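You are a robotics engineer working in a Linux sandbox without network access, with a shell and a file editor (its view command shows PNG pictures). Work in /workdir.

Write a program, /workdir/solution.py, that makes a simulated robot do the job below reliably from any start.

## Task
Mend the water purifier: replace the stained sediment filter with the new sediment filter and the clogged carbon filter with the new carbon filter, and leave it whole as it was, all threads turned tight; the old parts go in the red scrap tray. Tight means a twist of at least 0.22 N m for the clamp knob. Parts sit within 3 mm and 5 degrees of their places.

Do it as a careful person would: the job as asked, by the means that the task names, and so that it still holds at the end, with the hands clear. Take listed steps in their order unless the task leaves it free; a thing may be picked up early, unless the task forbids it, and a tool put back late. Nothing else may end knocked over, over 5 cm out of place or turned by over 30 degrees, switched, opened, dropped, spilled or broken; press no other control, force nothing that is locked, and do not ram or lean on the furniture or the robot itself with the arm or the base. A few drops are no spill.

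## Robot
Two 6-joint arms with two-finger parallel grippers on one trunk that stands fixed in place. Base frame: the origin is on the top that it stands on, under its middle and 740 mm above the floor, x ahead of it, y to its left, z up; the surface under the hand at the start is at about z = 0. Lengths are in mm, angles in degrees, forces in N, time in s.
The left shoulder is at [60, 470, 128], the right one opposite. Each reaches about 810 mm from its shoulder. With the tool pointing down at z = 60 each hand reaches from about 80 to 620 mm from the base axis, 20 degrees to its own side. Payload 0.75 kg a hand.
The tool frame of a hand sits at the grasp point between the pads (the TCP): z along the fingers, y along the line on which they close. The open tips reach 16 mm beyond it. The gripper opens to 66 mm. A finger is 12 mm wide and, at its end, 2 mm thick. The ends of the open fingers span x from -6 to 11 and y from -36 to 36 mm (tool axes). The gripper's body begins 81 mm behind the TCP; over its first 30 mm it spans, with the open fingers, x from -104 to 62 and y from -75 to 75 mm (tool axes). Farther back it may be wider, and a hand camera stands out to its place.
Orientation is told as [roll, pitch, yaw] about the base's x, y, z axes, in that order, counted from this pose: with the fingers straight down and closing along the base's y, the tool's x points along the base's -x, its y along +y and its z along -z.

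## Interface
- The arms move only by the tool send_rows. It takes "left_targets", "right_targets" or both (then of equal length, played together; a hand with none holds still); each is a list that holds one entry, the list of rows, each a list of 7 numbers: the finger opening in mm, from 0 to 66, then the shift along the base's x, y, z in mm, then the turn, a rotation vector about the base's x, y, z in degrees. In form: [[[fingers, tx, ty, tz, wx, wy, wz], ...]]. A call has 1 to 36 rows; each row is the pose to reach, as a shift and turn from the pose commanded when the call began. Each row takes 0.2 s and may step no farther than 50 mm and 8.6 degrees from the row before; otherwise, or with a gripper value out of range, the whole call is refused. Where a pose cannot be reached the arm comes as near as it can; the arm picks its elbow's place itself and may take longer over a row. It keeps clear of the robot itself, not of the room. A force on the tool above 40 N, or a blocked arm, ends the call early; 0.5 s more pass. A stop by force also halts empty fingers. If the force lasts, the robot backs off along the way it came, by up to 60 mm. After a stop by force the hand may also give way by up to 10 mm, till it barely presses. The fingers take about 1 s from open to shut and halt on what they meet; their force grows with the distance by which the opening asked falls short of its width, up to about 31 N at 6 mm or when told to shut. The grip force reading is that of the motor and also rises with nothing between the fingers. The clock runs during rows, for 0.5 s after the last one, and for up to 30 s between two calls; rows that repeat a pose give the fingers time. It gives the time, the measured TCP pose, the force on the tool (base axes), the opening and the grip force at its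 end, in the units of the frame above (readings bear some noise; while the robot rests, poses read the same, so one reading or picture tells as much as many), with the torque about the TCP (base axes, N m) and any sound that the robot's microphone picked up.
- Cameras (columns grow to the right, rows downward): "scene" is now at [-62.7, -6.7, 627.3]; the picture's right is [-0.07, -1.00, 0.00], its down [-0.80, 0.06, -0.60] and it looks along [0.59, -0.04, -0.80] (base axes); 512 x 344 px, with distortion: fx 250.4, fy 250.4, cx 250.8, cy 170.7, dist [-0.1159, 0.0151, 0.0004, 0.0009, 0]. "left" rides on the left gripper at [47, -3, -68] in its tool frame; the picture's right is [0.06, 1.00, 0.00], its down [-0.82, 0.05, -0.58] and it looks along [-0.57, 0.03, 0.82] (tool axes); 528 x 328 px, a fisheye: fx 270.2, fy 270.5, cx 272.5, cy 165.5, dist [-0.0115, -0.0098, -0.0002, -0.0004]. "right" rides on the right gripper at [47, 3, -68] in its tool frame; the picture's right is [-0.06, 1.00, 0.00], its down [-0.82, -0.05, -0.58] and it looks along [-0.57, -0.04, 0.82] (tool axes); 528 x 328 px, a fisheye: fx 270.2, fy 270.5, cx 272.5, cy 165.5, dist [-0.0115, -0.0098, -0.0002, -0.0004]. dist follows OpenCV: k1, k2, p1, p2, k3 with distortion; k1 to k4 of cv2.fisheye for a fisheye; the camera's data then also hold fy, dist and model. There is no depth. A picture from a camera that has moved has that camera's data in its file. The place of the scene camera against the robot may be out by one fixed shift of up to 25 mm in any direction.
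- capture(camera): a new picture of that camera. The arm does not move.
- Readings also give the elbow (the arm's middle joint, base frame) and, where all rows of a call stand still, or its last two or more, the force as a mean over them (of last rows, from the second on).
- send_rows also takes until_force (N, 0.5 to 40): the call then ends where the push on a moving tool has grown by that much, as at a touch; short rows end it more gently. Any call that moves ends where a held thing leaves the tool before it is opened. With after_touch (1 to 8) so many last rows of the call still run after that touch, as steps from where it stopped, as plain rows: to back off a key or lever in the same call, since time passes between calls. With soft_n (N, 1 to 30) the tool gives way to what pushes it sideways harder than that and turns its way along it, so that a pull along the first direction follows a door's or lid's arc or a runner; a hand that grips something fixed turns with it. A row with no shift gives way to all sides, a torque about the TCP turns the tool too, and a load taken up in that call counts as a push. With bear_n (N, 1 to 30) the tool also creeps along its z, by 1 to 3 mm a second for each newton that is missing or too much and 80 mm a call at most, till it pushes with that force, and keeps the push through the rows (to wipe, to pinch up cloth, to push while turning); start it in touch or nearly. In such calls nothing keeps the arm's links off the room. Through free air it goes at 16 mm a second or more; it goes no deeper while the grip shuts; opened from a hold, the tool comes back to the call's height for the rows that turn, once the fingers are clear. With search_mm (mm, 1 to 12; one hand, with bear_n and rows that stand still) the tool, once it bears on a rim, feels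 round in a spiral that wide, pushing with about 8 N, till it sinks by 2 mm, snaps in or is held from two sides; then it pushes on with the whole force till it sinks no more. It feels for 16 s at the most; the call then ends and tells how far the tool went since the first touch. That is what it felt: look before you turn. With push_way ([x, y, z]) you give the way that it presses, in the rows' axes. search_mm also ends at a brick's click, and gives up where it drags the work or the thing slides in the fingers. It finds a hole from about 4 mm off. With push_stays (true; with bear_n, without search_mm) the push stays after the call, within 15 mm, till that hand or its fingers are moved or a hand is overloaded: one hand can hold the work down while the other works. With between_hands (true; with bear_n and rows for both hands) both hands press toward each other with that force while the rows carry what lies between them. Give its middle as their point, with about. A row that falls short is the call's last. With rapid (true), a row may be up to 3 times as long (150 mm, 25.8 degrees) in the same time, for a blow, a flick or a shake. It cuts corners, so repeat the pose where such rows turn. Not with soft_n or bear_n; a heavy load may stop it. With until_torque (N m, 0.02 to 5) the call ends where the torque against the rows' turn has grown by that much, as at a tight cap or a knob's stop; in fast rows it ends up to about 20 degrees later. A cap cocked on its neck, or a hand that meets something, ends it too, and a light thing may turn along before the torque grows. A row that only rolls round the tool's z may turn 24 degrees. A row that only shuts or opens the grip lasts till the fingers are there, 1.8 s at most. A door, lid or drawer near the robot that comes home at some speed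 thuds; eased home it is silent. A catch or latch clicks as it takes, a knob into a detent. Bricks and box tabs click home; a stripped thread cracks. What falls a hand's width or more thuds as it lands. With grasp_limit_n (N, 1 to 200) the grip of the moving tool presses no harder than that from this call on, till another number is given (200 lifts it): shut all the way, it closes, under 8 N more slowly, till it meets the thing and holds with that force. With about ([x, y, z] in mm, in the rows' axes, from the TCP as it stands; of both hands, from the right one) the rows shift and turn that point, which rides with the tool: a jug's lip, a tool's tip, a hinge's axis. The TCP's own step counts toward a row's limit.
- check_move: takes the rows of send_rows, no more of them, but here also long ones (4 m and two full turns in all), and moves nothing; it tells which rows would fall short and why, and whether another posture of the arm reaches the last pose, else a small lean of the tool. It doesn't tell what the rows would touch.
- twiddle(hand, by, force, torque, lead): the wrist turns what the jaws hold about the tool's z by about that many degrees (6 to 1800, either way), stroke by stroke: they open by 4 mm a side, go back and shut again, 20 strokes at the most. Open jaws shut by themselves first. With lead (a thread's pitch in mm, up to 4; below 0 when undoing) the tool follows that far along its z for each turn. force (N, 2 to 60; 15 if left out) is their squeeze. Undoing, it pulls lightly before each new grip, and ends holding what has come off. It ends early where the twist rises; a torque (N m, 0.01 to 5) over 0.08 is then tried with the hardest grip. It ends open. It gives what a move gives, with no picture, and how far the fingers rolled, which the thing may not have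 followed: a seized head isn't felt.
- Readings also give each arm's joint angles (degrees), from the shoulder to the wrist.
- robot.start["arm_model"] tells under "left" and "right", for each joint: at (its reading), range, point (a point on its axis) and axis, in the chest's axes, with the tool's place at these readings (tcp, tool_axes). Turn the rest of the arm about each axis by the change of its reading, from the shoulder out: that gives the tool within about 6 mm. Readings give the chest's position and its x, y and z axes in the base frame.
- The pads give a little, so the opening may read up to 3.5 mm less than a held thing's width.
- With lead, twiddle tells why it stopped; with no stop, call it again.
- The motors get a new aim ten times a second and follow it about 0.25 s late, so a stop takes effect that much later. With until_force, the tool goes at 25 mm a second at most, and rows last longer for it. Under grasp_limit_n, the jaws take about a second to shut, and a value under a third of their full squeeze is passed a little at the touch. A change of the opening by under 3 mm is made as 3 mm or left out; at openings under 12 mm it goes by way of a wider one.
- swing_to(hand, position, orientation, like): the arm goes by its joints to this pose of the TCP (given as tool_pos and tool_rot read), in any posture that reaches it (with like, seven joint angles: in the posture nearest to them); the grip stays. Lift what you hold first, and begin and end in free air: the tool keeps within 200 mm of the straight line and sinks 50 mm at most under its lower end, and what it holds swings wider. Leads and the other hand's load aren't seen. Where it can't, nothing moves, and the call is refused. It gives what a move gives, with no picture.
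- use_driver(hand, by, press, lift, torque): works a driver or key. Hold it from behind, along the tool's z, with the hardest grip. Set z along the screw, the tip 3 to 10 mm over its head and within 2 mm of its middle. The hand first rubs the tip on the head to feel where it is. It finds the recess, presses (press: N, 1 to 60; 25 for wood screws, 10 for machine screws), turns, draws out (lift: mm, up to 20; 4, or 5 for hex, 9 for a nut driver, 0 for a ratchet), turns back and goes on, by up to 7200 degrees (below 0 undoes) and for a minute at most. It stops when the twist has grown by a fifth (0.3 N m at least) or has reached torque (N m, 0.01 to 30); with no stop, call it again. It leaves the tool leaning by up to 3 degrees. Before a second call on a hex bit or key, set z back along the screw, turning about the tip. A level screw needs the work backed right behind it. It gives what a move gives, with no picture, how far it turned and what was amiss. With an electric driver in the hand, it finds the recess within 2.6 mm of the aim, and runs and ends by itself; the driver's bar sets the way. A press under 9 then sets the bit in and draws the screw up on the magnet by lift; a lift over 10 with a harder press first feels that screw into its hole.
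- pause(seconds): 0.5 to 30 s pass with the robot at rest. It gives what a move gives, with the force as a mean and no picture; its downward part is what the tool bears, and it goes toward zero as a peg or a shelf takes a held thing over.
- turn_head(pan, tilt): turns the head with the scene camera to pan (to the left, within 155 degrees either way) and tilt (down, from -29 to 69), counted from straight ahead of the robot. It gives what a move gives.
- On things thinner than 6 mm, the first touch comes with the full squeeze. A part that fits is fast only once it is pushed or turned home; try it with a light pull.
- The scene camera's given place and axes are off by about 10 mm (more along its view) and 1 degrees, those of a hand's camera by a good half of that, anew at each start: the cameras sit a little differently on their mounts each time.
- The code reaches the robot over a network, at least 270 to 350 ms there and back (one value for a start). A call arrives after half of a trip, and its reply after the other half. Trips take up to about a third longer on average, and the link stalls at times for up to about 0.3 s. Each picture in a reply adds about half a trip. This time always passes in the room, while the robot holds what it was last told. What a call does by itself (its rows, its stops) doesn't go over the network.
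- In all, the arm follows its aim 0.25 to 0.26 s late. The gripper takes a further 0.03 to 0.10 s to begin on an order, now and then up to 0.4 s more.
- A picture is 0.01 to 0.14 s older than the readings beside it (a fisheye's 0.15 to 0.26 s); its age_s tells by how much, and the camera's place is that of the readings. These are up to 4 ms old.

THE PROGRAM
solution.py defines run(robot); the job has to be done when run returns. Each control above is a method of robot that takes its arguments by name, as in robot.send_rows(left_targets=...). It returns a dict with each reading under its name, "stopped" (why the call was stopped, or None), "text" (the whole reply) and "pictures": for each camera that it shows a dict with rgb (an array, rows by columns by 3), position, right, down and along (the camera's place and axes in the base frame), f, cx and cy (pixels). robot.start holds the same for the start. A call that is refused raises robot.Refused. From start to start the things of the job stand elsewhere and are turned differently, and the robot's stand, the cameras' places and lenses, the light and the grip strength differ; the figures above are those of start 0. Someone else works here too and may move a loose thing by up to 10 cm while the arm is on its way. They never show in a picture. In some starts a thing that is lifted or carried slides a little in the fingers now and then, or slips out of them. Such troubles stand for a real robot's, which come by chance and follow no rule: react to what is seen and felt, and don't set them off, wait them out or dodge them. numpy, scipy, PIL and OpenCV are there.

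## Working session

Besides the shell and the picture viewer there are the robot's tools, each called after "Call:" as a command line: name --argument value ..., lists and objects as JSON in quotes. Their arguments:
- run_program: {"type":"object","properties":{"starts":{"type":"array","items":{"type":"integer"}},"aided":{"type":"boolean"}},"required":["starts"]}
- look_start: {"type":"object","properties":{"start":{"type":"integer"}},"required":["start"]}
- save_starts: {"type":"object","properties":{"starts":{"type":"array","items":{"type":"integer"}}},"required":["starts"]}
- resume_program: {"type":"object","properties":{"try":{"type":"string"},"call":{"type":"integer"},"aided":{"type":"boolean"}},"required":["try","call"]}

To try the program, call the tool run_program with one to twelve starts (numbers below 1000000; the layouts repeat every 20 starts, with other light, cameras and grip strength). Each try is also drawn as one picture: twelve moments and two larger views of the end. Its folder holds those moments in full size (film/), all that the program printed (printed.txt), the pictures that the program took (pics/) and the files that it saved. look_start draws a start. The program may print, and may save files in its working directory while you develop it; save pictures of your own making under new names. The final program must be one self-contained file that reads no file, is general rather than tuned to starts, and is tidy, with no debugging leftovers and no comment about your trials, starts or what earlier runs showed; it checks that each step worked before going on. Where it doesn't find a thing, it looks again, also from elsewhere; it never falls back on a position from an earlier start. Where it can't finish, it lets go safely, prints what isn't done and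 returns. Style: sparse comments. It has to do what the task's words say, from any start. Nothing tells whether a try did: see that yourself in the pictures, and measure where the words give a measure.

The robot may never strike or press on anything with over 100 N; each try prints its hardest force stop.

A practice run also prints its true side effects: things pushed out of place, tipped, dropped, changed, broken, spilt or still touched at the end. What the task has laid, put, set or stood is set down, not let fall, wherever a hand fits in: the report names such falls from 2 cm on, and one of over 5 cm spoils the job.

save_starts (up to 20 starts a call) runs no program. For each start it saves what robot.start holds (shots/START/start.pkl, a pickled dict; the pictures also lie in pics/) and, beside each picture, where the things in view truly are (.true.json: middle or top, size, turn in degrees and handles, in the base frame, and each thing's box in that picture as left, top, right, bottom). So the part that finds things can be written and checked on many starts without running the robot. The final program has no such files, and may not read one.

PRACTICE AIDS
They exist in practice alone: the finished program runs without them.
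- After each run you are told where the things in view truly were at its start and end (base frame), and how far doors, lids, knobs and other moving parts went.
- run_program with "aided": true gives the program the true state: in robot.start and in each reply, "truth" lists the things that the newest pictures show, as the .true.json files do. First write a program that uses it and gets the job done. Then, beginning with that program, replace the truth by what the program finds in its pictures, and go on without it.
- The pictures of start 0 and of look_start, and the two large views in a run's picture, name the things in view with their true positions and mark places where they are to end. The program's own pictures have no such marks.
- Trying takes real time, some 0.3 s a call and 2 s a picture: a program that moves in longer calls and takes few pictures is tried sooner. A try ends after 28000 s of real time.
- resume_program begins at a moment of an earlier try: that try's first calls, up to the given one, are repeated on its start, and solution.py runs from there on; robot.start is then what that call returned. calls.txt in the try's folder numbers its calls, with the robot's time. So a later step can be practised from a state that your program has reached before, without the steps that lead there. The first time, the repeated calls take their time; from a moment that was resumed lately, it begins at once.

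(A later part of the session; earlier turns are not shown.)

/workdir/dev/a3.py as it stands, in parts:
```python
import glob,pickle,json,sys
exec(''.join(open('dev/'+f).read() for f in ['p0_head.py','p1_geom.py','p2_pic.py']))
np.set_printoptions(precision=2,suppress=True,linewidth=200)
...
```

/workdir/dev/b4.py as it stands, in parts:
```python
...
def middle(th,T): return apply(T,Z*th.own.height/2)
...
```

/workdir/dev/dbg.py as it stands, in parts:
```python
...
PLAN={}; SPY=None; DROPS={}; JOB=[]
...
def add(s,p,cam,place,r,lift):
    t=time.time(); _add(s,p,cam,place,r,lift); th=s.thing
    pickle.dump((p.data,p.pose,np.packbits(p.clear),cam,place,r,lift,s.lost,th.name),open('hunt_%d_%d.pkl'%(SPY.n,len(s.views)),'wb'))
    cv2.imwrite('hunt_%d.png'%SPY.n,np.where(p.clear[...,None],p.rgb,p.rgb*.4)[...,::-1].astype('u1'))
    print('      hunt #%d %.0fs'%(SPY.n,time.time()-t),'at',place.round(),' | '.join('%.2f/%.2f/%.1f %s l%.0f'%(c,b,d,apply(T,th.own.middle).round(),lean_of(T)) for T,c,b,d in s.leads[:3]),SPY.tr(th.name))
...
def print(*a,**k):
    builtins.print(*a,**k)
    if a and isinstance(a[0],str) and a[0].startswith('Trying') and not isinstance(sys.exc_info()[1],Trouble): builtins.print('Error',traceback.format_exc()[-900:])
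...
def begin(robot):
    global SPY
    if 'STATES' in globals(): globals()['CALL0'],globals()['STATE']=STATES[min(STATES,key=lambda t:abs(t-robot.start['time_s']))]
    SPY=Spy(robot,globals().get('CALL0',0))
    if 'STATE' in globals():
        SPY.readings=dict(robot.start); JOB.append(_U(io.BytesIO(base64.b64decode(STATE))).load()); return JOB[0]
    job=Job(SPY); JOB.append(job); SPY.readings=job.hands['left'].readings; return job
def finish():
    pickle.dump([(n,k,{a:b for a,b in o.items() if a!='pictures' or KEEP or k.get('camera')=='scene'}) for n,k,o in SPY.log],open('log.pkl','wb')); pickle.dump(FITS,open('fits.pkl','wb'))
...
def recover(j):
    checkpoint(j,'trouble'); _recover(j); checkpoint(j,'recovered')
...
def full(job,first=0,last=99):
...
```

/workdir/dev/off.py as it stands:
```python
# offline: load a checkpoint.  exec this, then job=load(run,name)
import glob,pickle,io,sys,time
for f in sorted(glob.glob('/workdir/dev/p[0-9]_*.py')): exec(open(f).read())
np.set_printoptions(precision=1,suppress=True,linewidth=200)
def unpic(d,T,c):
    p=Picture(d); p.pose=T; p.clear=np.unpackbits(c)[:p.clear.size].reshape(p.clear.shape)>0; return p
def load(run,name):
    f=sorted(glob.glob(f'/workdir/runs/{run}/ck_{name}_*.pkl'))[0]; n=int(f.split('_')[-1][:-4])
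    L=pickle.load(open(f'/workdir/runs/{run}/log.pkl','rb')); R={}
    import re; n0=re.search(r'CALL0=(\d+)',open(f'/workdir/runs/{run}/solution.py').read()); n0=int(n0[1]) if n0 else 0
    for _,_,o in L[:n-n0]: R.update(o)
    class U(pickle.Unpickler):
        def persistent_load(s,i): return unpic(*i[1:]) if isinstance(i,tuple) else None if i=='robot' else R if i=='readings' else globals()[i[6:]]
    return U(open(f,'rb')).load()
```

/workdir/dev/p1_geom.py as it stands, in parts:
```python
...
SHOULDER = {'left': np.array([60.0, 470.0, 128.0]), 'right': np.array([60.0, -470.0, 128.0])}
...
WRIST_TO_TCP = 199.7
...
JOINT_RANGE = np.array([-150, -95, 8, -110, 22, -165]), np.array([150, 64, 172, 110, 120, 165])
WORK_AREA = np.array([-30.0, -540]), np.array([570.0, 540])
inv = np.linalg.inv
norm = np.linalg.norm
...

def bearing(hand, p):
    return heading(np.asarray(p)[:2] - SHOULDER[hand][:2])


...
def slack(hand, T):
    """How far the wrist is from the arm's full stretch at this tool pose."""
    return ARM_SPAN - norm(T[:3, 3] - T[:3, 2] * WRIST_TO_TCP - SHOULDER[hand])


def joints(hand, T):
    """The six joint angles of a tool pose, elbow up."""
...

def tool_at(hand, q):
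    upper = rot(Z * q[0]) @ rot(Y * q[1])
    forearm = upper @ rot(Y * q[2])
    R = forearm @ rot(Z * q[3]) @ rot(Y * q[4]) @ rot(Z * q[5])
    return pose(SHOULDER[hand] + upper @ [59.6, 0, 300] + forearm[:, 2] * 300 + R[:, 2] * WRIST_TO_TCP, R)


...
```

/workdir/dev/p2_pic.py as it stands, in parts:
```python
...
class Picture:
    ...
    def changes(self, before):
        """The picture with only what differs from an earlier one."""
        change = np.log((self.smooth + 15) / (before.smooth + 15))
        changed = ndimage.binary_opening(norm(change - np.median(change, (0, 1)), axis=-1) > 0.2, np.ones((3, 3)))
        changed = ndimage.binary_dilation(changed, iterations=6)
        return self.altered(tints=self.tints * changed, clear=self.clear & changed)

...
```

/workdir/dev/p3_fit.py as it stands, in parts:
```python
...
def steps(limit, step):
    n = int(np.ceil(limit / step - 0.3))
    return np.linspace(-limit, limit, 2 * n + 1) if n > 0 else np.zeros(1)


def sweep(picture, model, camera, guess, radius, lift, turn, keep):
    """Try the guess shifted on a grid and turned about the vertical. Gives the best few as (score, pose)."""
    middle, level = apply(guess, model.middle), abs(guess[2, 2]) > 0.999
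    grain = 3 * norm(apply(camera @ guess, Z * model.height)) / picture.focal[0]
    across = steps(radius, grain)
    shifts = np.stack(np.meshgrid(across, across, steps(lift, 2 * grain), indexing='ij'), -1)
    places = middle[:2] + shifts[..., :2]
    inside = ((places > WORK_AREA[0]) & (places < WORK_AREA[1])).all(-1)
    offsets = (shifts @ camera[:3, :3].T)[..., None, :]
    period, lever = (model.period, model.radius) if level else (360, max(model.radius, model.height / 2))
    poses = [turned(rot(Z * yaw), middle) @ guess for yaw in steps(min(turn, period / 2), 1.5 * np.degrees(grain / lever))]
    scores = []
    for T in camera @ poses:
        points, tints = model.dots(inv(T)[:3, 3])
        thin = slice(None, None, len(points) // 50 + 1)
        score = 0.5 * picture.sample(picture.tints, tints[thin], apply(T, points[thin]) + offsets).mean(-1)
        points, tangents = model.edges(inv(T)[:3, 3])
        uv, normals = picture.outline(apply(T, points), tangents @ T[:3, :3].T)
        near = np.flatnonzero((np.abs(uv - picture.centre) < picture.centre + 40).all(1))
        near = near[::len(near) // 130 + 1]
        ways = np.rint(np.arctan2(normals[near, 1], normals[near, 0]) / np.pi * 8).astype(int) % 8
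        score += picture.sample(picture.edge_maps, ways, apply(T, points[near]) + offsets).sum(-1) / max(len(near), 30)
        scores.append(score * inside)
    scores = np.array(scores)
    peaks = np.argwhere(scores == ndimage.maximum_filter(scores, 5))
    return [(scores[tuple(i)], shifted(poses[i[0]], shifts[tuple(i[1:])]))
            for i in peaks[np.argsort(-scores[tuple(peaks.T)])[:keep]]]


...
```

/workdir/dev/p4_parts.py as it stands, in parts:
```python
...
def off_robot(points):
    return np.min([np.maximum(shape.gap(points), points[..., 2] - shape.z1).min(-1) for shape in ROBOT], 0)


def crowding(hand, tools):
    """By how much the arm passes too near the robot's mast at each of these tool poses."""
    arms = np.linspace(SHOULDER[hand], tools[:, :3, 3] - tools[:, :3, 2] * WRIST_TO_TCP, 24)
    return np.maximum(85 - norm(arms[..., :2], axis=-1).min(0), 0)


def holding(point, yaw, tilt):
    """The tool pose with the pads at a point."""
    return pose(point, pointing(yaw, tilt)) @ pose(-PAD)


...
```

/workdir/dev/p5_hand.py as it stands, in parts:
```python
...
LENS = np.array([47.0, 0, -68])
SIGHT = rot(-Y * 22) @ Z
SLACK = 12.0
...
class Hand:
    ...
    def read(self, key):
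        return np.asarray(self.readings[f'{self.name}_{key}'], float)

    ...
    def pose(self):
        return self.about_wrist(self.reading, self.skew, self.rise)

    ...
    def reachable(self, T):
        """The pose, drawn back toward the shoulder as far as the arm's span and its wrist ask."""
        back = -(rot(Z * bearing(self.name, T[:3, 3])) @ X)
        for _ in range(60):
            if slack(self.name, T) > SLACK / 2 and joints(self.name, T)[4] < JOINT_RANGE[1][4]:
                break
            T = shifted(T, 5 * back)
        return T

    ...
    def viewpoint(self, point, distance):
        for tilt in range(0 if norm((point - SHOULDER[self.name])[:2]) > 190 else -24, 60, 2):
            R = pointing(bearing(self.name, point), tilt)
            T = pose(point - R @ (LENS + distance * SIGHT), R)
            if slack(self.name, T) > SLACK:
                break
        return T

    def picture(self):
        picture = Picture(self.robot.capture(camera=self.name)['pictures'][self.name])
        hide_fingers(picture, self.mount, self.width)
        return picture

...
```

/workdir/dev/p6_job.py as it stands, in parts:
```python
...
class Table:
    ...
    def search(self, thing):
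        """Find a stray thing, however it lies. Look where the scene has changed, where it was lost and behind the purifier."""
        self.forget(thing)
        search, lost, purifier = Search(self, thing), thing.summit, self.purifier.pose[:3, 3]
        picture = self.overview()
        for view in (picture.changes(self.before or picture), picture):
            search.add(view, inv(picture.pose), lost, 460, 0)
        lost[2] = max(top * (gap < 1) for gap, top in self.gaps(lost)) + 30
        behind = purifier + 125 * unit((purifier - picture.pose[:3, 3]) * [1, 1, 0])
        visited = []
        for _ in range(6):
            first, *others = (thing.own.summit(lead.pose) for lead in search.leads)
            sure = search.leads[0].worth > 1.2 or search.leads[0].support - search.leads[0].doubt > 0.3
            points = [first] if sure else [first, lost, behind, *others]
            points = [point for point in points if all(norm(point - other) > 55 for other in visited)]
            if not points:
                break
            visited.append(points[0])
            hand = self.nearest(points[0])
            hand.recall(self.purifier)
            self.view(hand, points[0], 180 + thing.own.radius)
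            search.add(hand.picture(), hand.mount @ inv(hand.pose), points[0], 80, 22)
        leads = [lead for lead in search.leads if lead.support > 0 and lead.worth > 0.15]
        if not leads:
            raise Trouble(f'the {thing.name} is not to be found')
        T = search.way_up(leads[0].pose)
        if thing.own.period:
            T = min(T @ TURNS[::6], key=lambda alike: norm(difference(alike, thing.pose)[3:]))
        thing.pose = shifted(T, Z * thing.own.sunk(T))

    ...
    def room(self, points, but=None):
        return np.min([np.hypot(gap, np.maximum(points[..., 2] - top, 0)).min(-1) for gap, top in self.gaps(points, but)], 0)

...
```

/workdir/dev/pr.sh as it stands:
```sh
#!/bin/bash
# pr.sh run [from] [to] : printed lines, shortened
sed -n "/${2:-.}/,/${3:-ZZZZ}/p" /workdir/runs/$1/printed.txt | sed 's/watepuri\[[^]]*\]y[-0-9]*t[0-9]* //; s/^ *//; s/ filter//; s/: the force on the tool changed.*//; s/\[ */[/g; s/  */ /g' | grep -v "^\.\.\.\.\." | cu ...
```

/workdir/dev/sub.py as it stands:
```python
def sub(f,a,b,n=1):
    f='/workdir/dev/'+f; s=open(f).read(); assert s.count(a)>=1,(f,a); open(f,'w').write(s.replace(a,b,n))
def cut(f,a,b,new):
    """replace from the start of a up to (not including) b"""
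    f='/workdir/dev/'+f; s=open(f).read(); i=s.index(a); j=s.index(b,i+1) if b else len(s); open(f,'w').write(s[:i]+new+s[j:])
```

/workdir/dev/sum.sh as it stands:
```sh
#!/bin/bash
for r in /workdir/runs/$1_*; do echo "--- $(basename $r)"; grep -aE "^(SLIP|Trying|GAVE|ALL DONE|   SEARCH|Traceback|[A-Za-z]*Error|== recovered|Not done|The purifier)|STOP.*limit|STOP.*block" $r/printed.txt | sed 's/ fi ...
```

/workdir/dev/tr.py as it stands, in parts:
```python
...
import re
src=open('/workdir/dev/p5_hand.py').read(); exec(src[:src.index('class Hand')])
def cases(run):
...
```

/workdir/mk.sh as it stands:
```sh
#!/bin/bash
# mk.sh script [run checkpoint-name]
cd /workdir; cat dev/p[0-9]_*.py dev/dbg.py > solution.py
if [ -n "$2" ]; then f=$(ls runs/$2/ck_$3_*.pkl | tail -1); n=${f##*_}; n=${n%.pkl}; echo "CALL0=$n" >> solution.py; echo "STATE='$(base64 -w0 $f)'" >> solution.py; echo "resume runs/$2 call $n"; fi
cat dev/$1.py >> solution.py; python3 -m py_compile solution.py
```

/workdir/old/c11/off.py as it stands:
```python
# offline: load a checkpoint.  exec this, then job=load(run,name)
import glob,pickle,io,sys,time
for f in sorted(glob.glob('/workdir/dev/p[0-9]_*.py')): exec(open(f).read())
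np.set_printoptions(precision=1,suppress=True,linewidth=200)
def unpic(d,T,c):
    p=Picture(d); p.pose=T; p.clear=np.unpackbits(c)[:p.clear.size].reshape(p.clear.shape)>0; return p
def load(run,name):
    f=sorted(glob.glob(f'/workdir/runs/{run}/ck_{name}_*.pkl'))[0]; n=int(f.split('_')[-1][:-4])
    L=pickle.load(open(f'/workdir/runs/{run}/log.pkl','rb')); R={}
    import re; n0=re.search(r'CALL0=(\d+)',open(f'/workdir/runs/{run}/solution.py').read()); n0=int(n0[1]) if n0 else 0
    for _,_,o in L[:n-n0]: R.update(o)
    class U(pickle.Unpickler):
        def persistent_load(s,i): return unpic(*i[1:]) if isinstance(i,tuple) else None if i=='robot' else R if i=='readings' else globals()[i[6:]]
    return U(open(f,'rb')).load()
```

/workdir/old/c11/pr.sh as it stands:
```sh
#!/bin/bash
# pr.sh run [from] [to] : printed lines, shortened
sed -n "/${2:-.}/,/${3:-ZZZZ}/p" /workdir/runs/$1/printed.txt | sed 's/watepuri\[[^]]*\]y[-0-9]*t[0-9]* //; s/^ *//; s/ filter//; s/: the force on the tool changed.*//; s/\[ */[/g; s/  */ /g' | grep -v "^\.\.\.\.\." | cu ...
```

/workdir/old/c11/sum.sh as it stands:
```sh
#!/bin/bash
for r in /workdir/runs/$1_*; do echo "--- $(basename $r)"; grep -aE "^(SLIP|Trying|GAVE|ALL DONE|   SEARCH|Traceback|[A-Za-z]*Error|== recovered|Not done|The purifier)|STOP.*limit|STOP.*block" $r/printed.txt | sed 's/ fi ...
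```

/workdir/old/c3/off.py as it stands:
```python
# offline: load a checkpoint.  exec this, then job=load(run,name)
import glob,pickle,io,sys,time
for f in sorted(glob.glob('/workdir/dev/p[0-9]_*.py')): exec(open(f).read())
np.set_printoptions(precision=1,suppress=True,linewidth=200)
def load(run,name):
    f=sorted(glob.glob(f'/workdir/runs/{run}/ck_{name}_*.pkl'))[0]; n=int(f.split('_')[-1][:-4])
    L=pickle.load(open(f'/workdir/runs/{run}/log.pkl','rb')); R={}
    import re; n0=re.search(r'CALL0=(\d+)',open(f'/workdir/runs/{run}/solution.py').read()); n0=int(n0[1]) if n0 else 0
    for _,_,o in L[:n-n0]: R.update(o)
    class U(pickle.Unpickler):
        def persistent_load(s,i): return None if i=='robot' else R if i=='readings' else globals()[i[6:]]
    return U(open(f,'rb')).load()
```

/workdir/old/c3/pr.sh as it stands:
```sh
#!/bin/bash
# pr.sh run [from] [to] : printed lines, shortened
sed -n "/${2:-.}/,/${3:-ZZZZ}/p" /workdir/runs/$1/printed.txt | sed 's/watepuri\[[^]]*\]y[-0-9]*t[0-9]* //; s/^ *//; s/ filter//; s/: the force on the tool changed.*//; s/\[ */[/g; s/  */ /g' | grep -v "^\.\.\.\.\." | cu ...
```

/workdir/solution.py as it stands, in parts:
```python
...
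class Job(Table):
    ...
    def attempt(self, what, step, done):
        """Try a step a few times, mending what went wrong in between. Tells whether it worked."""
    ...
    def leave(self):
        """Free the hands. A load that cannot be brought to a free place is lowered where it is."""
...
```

```bash
cd /workdir; cat dev/p2_pic.py
```

```text
# ---------------------------------------------------------------- pictures

# Hue and its tolerance, then the ranges of saturation and of brightness.
TINTS = {'blue': (208, 20, 0.3, 1, 0.12, 1), 'red': (2, 9, 0.33, 1, 0.2, 1), 'purple': (290, 32, 0.15, 0.5, 0.25, 1),
         'green': (132, 25, 0.25, 1, 0.08, 1), 'pink': (322, 22, 0.14, 0.7, 0.2, 1), 'brown': (27, 12, 0.3, 1, 0.08, 1),
         'white': (0, 180, 0, 0.2, 0.5, 1), 'grey': (0, 180, 0, 0.22, 0.14, 0.9), 'dark': (0, 180, 0, 0.34, 0, 0.6),
         'soot': (0, 180, 0, 0.34, 0.08, 0.85)}
FAINT, UNKNOWN = 0.22, 0.35


class Picture:
    def __init__(self, data):
        self.rgb = data['rgb'].astype(np.float32)
        self.smooth = cv2.GaussianBlur(self.rgb, (0, 0), 0.8)
        self.focal = np.array([data['f'], data['fy']])
        self.centre = np.array([data['cx'], data['cy']])
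        self.dist = np.asarray(data['dist'], float)
        self.fisheye = data['model'] == 'fisheye'
        u, _, vt = np.linalg.svd(np.array([data['right'], data['down'], data['along']]).T)
        self.pose = pose(data['position'], u @ vt)
        self.size = self.rgb.shape[1::-1]
        cols, rows = np.meshgrid(np.arange(self.size[0]), np.arange(self.size[1]))
        radius = np.hypot(cols - self.centre[0], rows - self.centre[1])
        self.clear = (cols > 2) & (rows > 2) & (cols < self.size[0] - 3) & (rows < self.size[1] - 3)
        if self.fisheye:
            self.clear &= radius < 268

    def altered(self, **changes):
        other = copy.copy(self)
        vars(other).update({'tints': self.tints, **changes})
        vars(other).pop('edge_maps', None)
        return other

    def shrunk(self, scale):
        shrink = lambda image: cv2.resize(image.astype(np.float32), None, fx=scale, fy=scale, interpolation=cv2.INTER_AREA)
        clear = shrink(self.clear) > 0.9
        return self.altered(rgb=shrink(self.rgb), smooth=shrink(self.smooth), tints=np.array([shrink(tint) for tint in self.tints]),
                            clear=clear, size=clear.shape[::-1], focal=self.focal * scale, centre=(self.centre + 0.5) * scale - 0.5)

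    def warmth(self):
        """The picture without its shading, in which a white thing shows only its silhouette."""
        warm = 100 + 120 * (self.smooth[..., [0] * 3] - self.smooth[..., [2] * 3]) / (self.smooth.max(-1, keepdims=True) + 15)
        return self.altered(rgb=warm, smooth=warm)

    def changes(self, before):
        """The picture with only what differs from an earlier one."""
        change = np.log((self.smooth + 15) / (before.smooth + 15))
        changed = ndimage.binary_opening(norm(change - np.median(change, (0, 1)), axis=-1) > 0.2, np.ones((3, 3)))
        changed = ndimage.binary_dilation(changed, iterations=6)
        return self.altered(tints=self.tints * changed, clear=self.clear & changed)

    def project(self, P):
        """Camera frame to pixels."""
        k = self.dist
        if self.fisheye:
            r = np.hypot(P[..., 0], P[..., 1]) + 1e-9
            angle = np.arctan2(r, P[..., 2])
            t = np.minimum(angle, 1.4) ** 2
            gain = angle * (1 + t * (k[0] + t * (k[1] + t * (k[2] + t * k[3])))) / r
        else:
            depth = np.maximum(P[..., 2], 1.0)
            t = np.minimum((P[..., 0] ** 2 + P[..., 1] ** 2) / depth ** 2, 3.0)
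            gain = (1 + t * (k[0] + t * (k[1] + t * k[4]))) / depth
        return P[..., :2] * gain[..., None] * self.focal + self.centre

    def rays(self, pixels):
        """Pixels to unit directions in the camera frame."""
        xy = (np.asarray(pixels, float) - self.centre) / self.focal
        seen = norm(xy, axis=-1) + 1e-9
        k = self.dist if self.fisheye else self.dist[[0, 1, 4, 4]] * [1, 1, 1, 0]
        r = seen
        for _ in range(12):
            t = r * r
            r = seen / (1 + t * (k[0] + t * (k[1] + t * (k[2] + t * k[3]))))
        angle = r if self.fisheye else np.arctan(r)
        return np.concatenate([xy * (np.sin(angle) / seen)[..., None], np.cos(angle)[..., None]], -1)

    def shows(self, uv):
        cols = np.clip(np.rint(uv[..., 0]).astype(int), 0, self.size[0] - 1)
        rows = np.clip(np.rint(uv[..., 1]).astype(int), 0, self.size[1] - 1)
        return self.clear[rows, cols]

    def colours(self, uv):
        flat = np.asarray(uv, np.float32).reshape(len(uv), -1, 2)
        found = cv2.remap(self.smooth, flat, None, cv2.INTER_LINEAR, borderMode=cv2.BORDER_REPLICATE)
        return found.reshape(*np.shape(uv)[:-1], 3)

    def outline(self, points, tangents):
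        """Pixels and picture normals of edge points given in the camera frame."""
        uv = self.project(points)
        along = unit(self.project(points + 0.2 * tangents) - uv)
        return uv, along[:, ::-1] * [1, -1]

    def crossings(self, uv, normals, reach, sign=0):
        """Offsets and strengths (0 to 1) of the picture's edges along each normal."""
        steps = np.arange(-reach - 1, reach + 1.01, 0.5)
        line = uv[:, None] + steps[:, None] * normals[:, None]
        aside = normals[:, None, ::-1] * [1.5, -1.5]
        profile = (self.colours(line) + self.colours(line + aside) + self.colours(line - aside)) / 3
        change = profile[:, 2:] - profile[:, :-2]
        slope = norm(change, axis=-1)
        slope[np.reshape(sign, (-1, 1)) * change.sum(-1) < 0] = 0
        before, at, after = slope[:, :-2], slope[:, 1:-1], slope[:, 2:]
        peak = (at >= before) & (at > after) & self.shows(line[:, 2:-2])
        offsets = steps[2:-2] + 0.25 * (before - after) / np.minimum(before - 2 * at + after, -1e-6) * peak
        contrast = np.maximum(at - 1.5, 0) / (profile[:, 2:-2].mean(-1) + 30)
        return offsets, peak * contrast / (contrast + 0.08)

    def tints(self):
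        """How well each pixel matches each tint, from 0 to 1."""
        hue, saturation, value = cv2.split(cv2.cvtColor(self.smooth / 255, cv2.COLOR_RGB2HSV))
        saturation = saturation * np.minimum(value / 0.15, 1)
        beyond = [np.max([(np.abs(wrap(hue - middle)) - tolerance) / 10, (pale - saturation) / 0.08,
                          (saturation - deep) / 0.08, (dark - value) / 0.1, (value - bright) / 0.12], 0)
                  for middle, tolerance, pale, deep, dark, bright in TINTS.values()]
        glare = self.smooth.min(-1) > 235
        return np.where(self.clear, np.clip(1 - np.array(beyond), UNKNOWN * glare, 1), UNKNOWN)

    def sample(self, maps, layers, points):
        """Values of stacked maps at points given in the camera frame."""
        uv = np.rint(self.project(points.astype(np.float32))).astype(int)
        return maps[layers, np.clip(uv[..., 1], 0, self.size[1] - 1), np.clip(uv[..., 0], 0, self.size[0] - 1)]

    def edge_maps(self):
        """Nearness to an edge, for each of eight directions of its normal."""
        soft = cv2.GaussianBlur(self.rgb, (0, 0), 1.2)
        dx, dy = (cv2.Sobel(soft, cv2.CV_32F, i, 1 - i, scale=1 / 8) for i in (1, 0))
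        light = soft.mean(-1) + 30
        maps = []
        for a in np.arange(8) * np.pi / 8:
            across = norm(dx * np.cos(a) + dy * np.sin(a), axis=-1)
            along = norm(dy * np.cos(a) - dx * np.sin(a), axis=-1)
            contrast = (np.maximum(across - 1.5 * along - 1.0, 0) / light).astype(np.float32)
            strength = contrast / (contrast + 0.06) * self.clear
            strength = cv2.GaussianBlur(cv2.dilate(strength, np.ones((3, 3))), (0, 0), 1.5)
            maps.append(np.where(self.clear, strength, 0.2))
        return np.array(maps, np.float32)
```

```bash
cd /workdir; cat > dev/k10.py <<'E'
exec(open('/workdir/dev/off.py').read())
import re,os
def loadn(f):
    class U(pickle.Unpickler):
        def persistent_load(s,i): return unpic(*i[1:]) if isinstance(i,tuple) else None if i=='robot' else {} if i=='readings' else globals()[i[6:]]
    return U(open(f,'rb')).load()
for run in sorted(sum((glob.glob(f'/workdir/runs/{a}_*') for a in sys.argv[1:]),[])):
    H=sorted((int(re.findall(r'hunt_(\d+)_1',f)[0]),f) for f in glob.glob(f'{run}/hunt_*_1.pkl'))[:4]
    C=sorted((int(f.split('_')[-1][:-4]),f) for f in glob.glob(f'{run}/ck_trouble_*.pkl')); P=open(f'{run}/printed.txt').read()
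    for n,f in H:
        d,T,c,cam,place,r,lift,lost,name=pickle.load(open(f,'rb')); p=unpic(d,T,c)
        try: job=loadn([g for m,g in C if m<n][-1])
        except Exception as e: continue
        tr=re.search(r'hunt #%d .*? (\S+\[[^\]]*\]y\S*)?$'%n,P,re.M)[1]
        labels,count=ndimage.label(p.clear); idx=range(1,count+1)
        if not count: print(run[-12:],n,name,tr,'none'); continue
        mid=np.reshape(ndimage.center_of_mass(p.clear,labels,idx),(-1,2)); area=ndimage.sum(p.clear,labels,idx)
        rays=p.rays(mid[:,::-1])@p.pose[:3,:3].T; pts=p.pose[:3,3]+rays*(30-p.pose[2,3])/rays[:,2:]
        o=[f'({q[0]:.0f},{q[1]:.0f})a{a:.0f}r{job.room(q[None]):.0f}' for q,a in sorted(zip(pts,area),key=lambda x:-x[1]) if (q[:2]>WORK_AREA[0]).all() and (q[:2]<WORK_AREA[1]).all()]
        print(run[-3:],n,(tr or name)[:34],len(o),*o[:5])
E
python3 dev/k10.py 100 080 081 082 083 084 2>&1 | cut -c1-170 | head -64
```

```text
107 121 filthead[267, -41, 136]y-53t0 2 (236,-55)a508r0 (264,-131)a171r4
107 243 newcarb[347, 211, 54]y-56t0 2 (406,234)a849r17 (317,188)a608r17
107 318 filthead[54, -211, 17]y-14t0 28 (12,-216)a10766r179 (308,-353)a1063r0 (207,-85)a1031r5 (93,221)a884r1 (290,219)a688r19
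107 368 filthead[33, -215, 17]y-45t0 17 (15,-218)a4735r176 (18,-224)a1031r171 (325,-49)a548r0 (285,235)a469r21 (93,256)a451r0
113 486 puricove[218, 29, 164]y-135t0 3 (280,34)a12161r0 (19,-230)a10683r197 (39,-513)a133r287
113 550 puricove[218, 29, 164]y-135t0 3 (280,32)a12063r0 (19,223)a10796r149 (531,361)a141r78
115 119 clamknob[340, 28, 170]y-34t0 5 (330,94)a1266r0 (463,40)a764r35 (353,-34)a471r0 (465,-70)a172r38 (287,-57)a141r5
115 497 puricove[341, 29, 164]y-114t0 8 (1,-219)a8398r313 (418,33)a6533r2 (-6,-461)a356r329 (445,-314)a186r0 (396,488)a171r162
115 564 puricove[340, 29, 164]y-114t0 2 (23,224)a6987r234 (417,40)a6328r4
115 626 puricove[340, 29, 164]y-114t0 2 (22,224)a6976r235 (416,39)a6389r4
124 34 puricove[286, 81, 168]y-81t4 6 (286,120)a1587r0 (421,110)a750r6 (372,0)a613r34 (497,196)a391r108 (309,-479)a141r141
124 86 puricove[184, -72, 39]y-30t0 8 (174,-63)a9415r70 (37,-536)a805r220 (148,-245)a397r1 (306,-310)a317r0 (163,-492)a261r133
124 176 puricove[65, -153, 39]y-15t180 3 (64,-168)a7967r91 (349,98)a7806r0 (58,-521)a156r196
124 232 puricove[110, -126, 39]y-147t0 3 (116,-134)a3531r81 (128,-140)a684r73 (40,493)a141r211
126 35 puricove[534, -270, 39]y-156t180 2 (333,-11)a8581r0 (529,-279)a4676r105
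126 50 puricove[534, -270, 39]y-156t180 2 (333,-11)a8600r0 (529,-279)a4677r105
126 82 puricove[534, -270, 39]y-156t180 2 (333,-11)a8600r0 (529,-278)a4679r105
126 117 puricove[534, -270, 39]y-156t180 2 (333,-11)a8584r0 (529,-279)a4677r105
127 37 puricove[71, -73, 59]y-150t143 2 (191,-76)a17969r5 (35,-509)a141r275
127 100 puricove[41, 234, 39]y-119t0 2 (20,218)a7524r234 (35,234)a1364r236
127 275 puricove[180, 261, 75]y3t90 2 (327,-65)a9523r0 (199,285)a6758r109
129 34 puricove[130, 221, 39]y-166t180 2 (355,-8)a10558r0 (118,238)a10106r162
129 121 puricove[200, -252, 39]y-5t0 15 (182,-247)a4926r118 (262,20)a2219r0 (17,496)a1042r288 (197,-263)a898r104 (153,470)a351r158
129 258 puricove[27, 233, 39]y-180t0 27 (249,0)a3430r0 (99,257)a1432r180 (440,-241)a1156r0 (398,-11)a1000r5 (21,265)a963r258
133 30 puricove[215, 30, 164]y-134t0 0
133 77 puricove[213, 312, 39]y-95t0 4 (218,293)a5508r99 (213,91)a399r0 (285,49)a216r0 (155,35)a141r0
133 152 puricove[217, 30, 164]y-134t0 0
133 226 puricove[146, 243, 39]y-92t0 16 (143,239)a3852r105 (184,23)a1851r0 (266,-263)a839r3 (417,-262)a821r0 (165,250)a721r119
137 35 puricove[301, -62, 168]y-90t4 3 (357,-145)a3062r2 (487,-103)a1246r56 (414,3)a992r37
137 81 puricove[139, 90, 39]y-136t0 4 (136,88)a6235r132 (163,96)a1089r121 (374,-221)a141r31 (287,-96)a141r0
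137 153 puricove[150, 106, 39]y133t0 13 (83,163)a16715r201 (283,-88)a2094r0 (275,-311)a437r7 (12,-520)a412r290 (162,-462)a399r130
137 289 puricove[57, 183, 39]y-124t180 3 (63,173)a9564r220 (382,-97)a9064r8 (94,518)a171r276
```

```bash
cd /workdir; python3 - <<'E'
exec(open('dev/sub.py').read())
sub('p2_pic.py','''    def project(self, P):''','''    def patches(self):
        """Where the picture's large clear patches lie on the table."""
        labels = ndimage.label(self.clear)[0]
        large = np.flatnonzero(np.bincount(labels.ravel())[1:] > 2000) + 1
        middles = np.reshape(ndimage.center_of_mass(self.clear, labels, large), (-1, 2))
        rays = self.rays(middles[:, ::-1]) @ self.pose[:3, :3].T
        places = self.pose[:3, 3] + rays * (30 - self.pose[2, 3]) / rays[:, 2:]
        return places[in_work_area(places)]

    def project(self, P):''')
sub('p1_geom.py','''def bearing(hand, p):''','''def in_work_area(points):
    return ((points[..., :2] > WORK_AREA[0]) & (points[..., :2] < WORK_AREA[1])).all(-1)


def bearing(hand, p):''')
sub('p3_fit.py','''    places = middle[:2] + shifts[..., :2]
    inside = ((places > WORK_AREA[0]) & (places < WORK_AREA[1])).all(-1)
''','''    inside = in_work_area(middle + shifts)
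''')
sub('p1_geom.py','''def tool_at(hand, q):''','''def in_reach(hand, T, margin):
    return slack(hand, T) > margin and joints(hand, T)[4] < JOINT_RANGE[1][4]


def tool_at(hand, q):''')
sub('p5_hand.py','''            if slack(self.name, T) > SLACK / 2 and joints(self.name, T)[4] < JOINT_RANGE[1][4]:''','''            if in_reach(self.name, T, 1.5 * SLACK):''')
sub('p5_hand.py','''            T = pose(point - R @ (LENS + distance * SIGHT), R)
            if slack(self.name, T) > SLACK:''','''            T = pose(point - R @ (LENS + distance * SIGHT), R)
            if in_reach(self.name, T, 1.5 * SLACK):''')
cut('p4_parts.py','def crowding','def holding','''def crowding(hand, tools):
    """By how much the arm comes too near the robot's mast, or the wrist too near the shoulder's axis, on the way to these poses."""
    wrists, drawn_back = (tools[:, :2, 3] - tools[:, :2, 2] * (WRIST_TO_TCP + by) for by in (0, 80))
    off_mast = norm(np.linspace(SHOULDER[hand][:2], wrists, 24), axis=-1).min(0)
    off_shoulder = norm(np.linspace(wrists, drawn_back, 4) - SHOULDER[hand][:2], axis=-1).min(0)
    return np.maximum(85 - off_mast, 0) + np.maximum(125 - off_shoulder, 0)


''')
sub('p6_job.py','''        for view in (picture.changes(self.before or picture), picture):
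            search.add(view, inv(picture.pose), lost, 460, 0)
''','''        changed = picture.changes(self.before or picture)
        for view in (changed, picture):
            search.add(view, inv(picture.pose), lost, 460, 0)
        patches = [place for place in changed.patches() if min(self.room(place[None]), off_robot(place[None])) > 30]
''')
sub('p6_job.py','''        for _ in range(6):
            first, *others''','''        for _ in range(7):
            first, *others''')
sub('p6_job.py','[first, lost, behind, *others]','[first, lost, *patches, behind, *others]')
E
cat > dev/g16.py <<'E'
def run(robot):
    job=begin(robot); S=list(job.steps())
    try:
        try: job.recover()
        except Trouble as e: print('Trying',e)
        for i in STEPS:
            if not job.attempt(*S[i]): print('GAVE UP',i); break
        else: print('ALL DONE')
        job.leave()
    finally: finish(); print('.'*2500)
E
ls runs/100_start127/ck*; echo "STEPS=[1,12]" >> dev/g16.py
cat > mk2.sh <<'E'
#!/bin/bash
# mk2.sh script run checkpoint-file
cd /workdir; cat dev/p[0-9]_*.py dev/dbg.py > solution.py
f=runs/$2/$3; n=${f##*_}; n=${n%.pkl}; echo "CALL0=$n" >> solution.py; echo "STATE='$(base64 -w0 $f)'" >> solution.py; echo "resume runs/$2 call $n"
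cat dev/$1.py >> solution.py; python3 -m py_compile solution.py
E
chmod +x mk2.sh; ./mk2.sh g16 100_start126 ck_trouble_31.pkl
```

```text
runs/100_start127/ck_recovered_127.pkl
runs/100_start127/ck_recovered_193.pkl
runs/100_start127/ck_recovered_76.pkl
runs/100_start127/ck_s0_13.pkl
runs/100_start127/ck_s12_257.pkl
runs/100_start127/ck_s1_76.pkl
runs/100_start127/ck_trouble_180.pkl
runs/100_start127/ck_trouble_271.pkl
runs/100_start127/ck_trouble_283.pkl
runs/100_start127/ck_trouble_285.pkl
runs/100_start127/ck_trouble_286.pkl
runs/100_start127/ck_trouble_33.pkl
runs/100_start127/ck_trouble_94.pkl
resume runs/100_start126 call 31
```

Call:
resume_program --try "runs/100_start126" --call 31 --aided true

```text
start 126: the program ran to its end; ended at 332 s after 74 calls; force stops 0; side effects: none; picture: runs/101_start126/film.png
truly, at the start (base frame, mm): water purifier middle [252.0, -22.0, 83.0], turned -125.0 degrees; new sediment filter middle [385.0, 326.0, 54.0], turned -81.0 degrees; new carbon filter middle [397.0, 255.0, 54.0], turned -81.0 degrees; purifier cover middle [268.0, 1.0, 164.0], turned -125.0 degrees; stained sediment filter middle [258.0, 53.0, 76.0], turned -125.0 degrees; clogged carbon filter middle [215.0, -9.0, 76.0], turned -125.0 degrees; scrap top [330.0, -288.0, 4.0], turned -113.0 degrees; red scrap tray middle [330.0, -288.0, 15.0], turned -113.0 degrees; purple spares tray middle [391.0, 291.0, 7.0], turned -81.0 degrees; purifier leaflet middle [612.0, 96.0, 133.0], turned -88.0 degrees
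truly, at the end (base frame, mm): water purifier middle [252.0, -22.0, 83.0], turned -125.0 degrees; new sediment filter middle [385.0, 326.0, 54.0], turned -81.0 degrees; new carbon filter middle [397.0, 255.0, 54.0], turned -81.0 degrees; membrane filter middle [278.0, -52.0, 76.0], turned -125.0 degrees; mineral filter middle [321.0, 10.0, 76.0], turned -125.0 degrees; purifier cover middle [267.0, 1.0, 164.0], turned 55.0 degrees; stained sediment filter middle [258.0, 53.0, 76.0], turned -125.0 degrees; clogged carbon filter middle [215.0, -9.0, 76.0], turned -125.0 degrees; scrap top [330.0, -288.0, 4.0], turned -113.0 degrees; red scrap tray middle [330.0, -288.0, 15.0], turned -113.0 degrees; purple spares tray middle [391.0, 291.0, 7.0], turned -81.0 degrees; blue shorts middle [511.0, 528.0, 34.0], its own corners (two of the hem, then the upper outer ends) [[521.0, 574.0, 1.0], [392.0, 565.0, 1.0], [393.0, 461.0, 6.0], [541.0, 435.0, 2.0]], the middle of its top edge [435.0, 508.0, 1.0], 18% lying open
.........................................................................................................................................................................................................................................................................................................................................................................................................................................................................................................................................................................................................................................................................................................................................................................................................................................................................................................................................................................................................................................................................................................................................................................................................................................................................................................................................................................................................................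..........................................................................................................................................................................................................................................................................................................................................................................................................................................................................................................................................................................................................................................................................................................................................................................................................................................................................................................................................................................................................................................................................................................................................................................
```

```bash
cd /workdir; W=200 dev/pr.sh 101_start126 | grep -v '^$' | head -16; ./mk2.sh g16 100_start127 ck_trouble_271.pkl
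```

```text
== trouble done at call 31, t=89
hunt #35 13s at [222. -83. 272.] 0.05/0.00/0.0 [168. 50. 75.] l115 | 0.24/0.00/0.2 [538. -279. 51.] l1 | -0.00/-0.00/0.1 [255. 3. 153.] l13 puricove[534, -270, 39]y-156t180
hunt #35 17s at [222. -83. 272.] 0.47/0.00/0.2 [537. -279. 52.] l1 | 0.16/-0.00/0.2 [258. -14. 130.] l9 | 0.13/-0.00/0.2 [259. -15. 128.] l9 puricove[534, -270, 39]y-156t180
hunt #37 6s at [537. -279. 91.] 1.12/0.59/0.3 [554. -266. 29.] l170 | 1.11/0.58/0.3 [554. -265. 29.] l170 | 0.97/0.45/0.2 [553. -264. 37.] l169 puricove[534, -270, 39]y-156t180
SEARCH #37 46s cover [554. -265.6 40.5] lean 170 puricove[534, -270, 39]y-156t180
choose left cover cost 1837 spin -55 lean 136 0.7s
choose left cover cost 478 spin -6 lean 45 0.1s
choose right cover cost 1296 spin 83 lean 146 0.8s
choose right cover cost 1 spin -4 lean 2 0.1s
look #39 r cover ok q0.86 c0.95 1.1s [549.2 -267.6 39.8] l174 d [-0.2 2.9 -0.1 -3.6 -0.1 -0.1] puricove[534, -270, 39]y-156t180
choose right cover cost 1 spin -4 lean 2 0.1s
look #41 r cover ok q0.98 c0.81 0.5s [546.4 -269. 38.2] l180 d [-0.1 -0.7 1.4 -6.1 0.2 0.1] puricove[534, -270, 39]y-156t180
close_in #43 t156 right [518.7 -204.6 61.9] z [-7.1 -3.5 -56.8] q6 4.3 F [-0.9 0.1 0.2] Tz -0.04 w 40.0
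seize #44 t158 right [519.2 -204. 61.8] z [-7.1 -3.3 -56.8] q6 4.3 F [3.1 0.9 -0.2] Tz -0.02 w 5.4
lift #45 t160 right [517.4 -204.9 78.1] z [-8. -3.9 -56.6] q6 4.3 F [-5.6 -3.4 -5.2] Tz 0.03 w 5.4
carry #46 t166 right [271.4 -18. 399.1] z [-3. 57.2 -0.7] q6 -3.2 F [-0.6 -1.8 -4.3] Tz 0.07 w 5.4
resume runs/100_start127 call 271
```

Call:
resume_program --try "runs/100_start127" --call 271 --aided true

```text
start 127: the program ran to its end; ended at 1079 s after 72 calls; force stops 0; side effects: none; picture: runs/102_start127/film.png
truly, at the start (base frame, mm): water purifier middle [283.0, -64.0, 83.0], turned -55.0 degrees; new sediment filter middle [376.0, 289.0, 54.0], turned -86.0 degrees; new carbon filter middle [360.0, 218.0, 54.0], turned -52.0 degrees; membrane filter middle [320.0, -50.0, 76.0], turned -55.0 degrees; mineral filter middle [276.0, 12.0, 76.0], turned -55.0 degrees; purifier cover middle [267.0, -41.0, 164.0], turned -55.0 degrees; stained sediment filter middle [214.0, -32.0, 76.0], turned -55.0 degrees; clogged carbon filter middle [258.0, -94.0, 76.0], turned -55.0 degrees; scrap top [375.0, -345.0, 4.0], turned -80.0 degrees; blue shorts middle [511.0, 478.0, 34.0], its own corners (two of the hem, then the upper outer ends) [[521.0, 524.0, 1.0], [392.0, 515.0, 1.0], [393.0, 410.0, 6.0], [541.0, 385.0, 2.0]], the middle of its top edge [435.0, 458.0, 1.0], 18% lying open; red scrap tray middle [375.0, -345.0, 15.0], turned -80.0 degrees; purifier leaflet middle [589.0, -97.0, 133.0], turned -87.0 degrees; purple spares tray middle [379.0, 253.0, 7.0], turned -86.0 degrees
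truly, at the end (base frame, mm): water purifier middle [283.0, -64.0, 83.0], turned -55.0 degrees; new sediment filter middle [376.0, 289.0, 54.0], turned -86.0 degrees; new carbon filter middle [360.0, 218.0, 54.0], turned -52.0 degrees; membrane filter middle [320.0, -50.0, 76.0], turned -55.0 degrees; mineral filter middle [276.0, 12.0, 76.0], turned -55.0 degrees; purifier cover middle [267.0, -42.0, 164.0], turned 35.0 degrees; stained sediment filter middle [214.0, -32.0, 76.0], turned -55.0 degrees; clogged carbon filter middle [258.0, -94.0, 76.0], turned -55.0 degrees; scrap top [375.0, -345.0, 4.0], turned -80.0 degrees; red scrap tray middle [375.0, -345.0, 15.0], turned -80.0 degrees; purple spares tray middle [379.0, 253.0, 7.0], turned -86.0 degrees; blue shorts middle [511.0, 478.0, 34.0], its own corners (two of the hem, then the upper outer ends) [[521.0, 524.0, 1.0], [392.0, 515.0, 1.0], [393.0, 410.0, 6.0], [541.0, 385.0, 2.0]], the middle of its top edge [435.0, 458.0, 1.0], 18% lying open
............................................................................................................................................................................................................................................................................................................................................................................................................................................................................................................................................................................................................................................................................................................................................................................................................................................................................................................................................................................................................................................................................................................................................................................................................................................................................................................................................................................................................................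.......................................................................................................................................................................................................................................................................................................................................................................................................................................................................................................................................................................................................................................................................................................................................................................................................................................................................................................................................................................................................................................................................................................................................................................
```

```bash
cd /workdir; dev/sum.sh 102; cat > dev/g17.py <<'E'
def run(robot):
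    job=begin(robot); rng=np.random.default_rng(int(robot.start['pictures']['scene']['rgb'].sum()))
    names={1:'cover',2:'clamp knob',3:'filter head',5:'stained sediment filter',6:'new sediment filter',7:'clogged carbon filter',8:'new carbon filter',9:'filter head',10:'clamp knob',12:'cover'}
    for i in rng.choice(list(names),3,replace=False): PLAN[int(i)]=(names[i],round(rng.uniform(20,220)))
    full(job)
E
./mk.sh g17; rm -rf runs/0[0-7]*/pics runs/0[0-7]*/fits.pkl; df -h /workdir | tail -1
```

```text
--- 102_start127
 SEARCH #279 51s cover [189.5 265.1 77.9] lean 90 puricove[180, 261, 75]y3t90
Trying the cover is not where it was seen
ALL DONE
/dev/vda        252G   15G   68G  18% /
```

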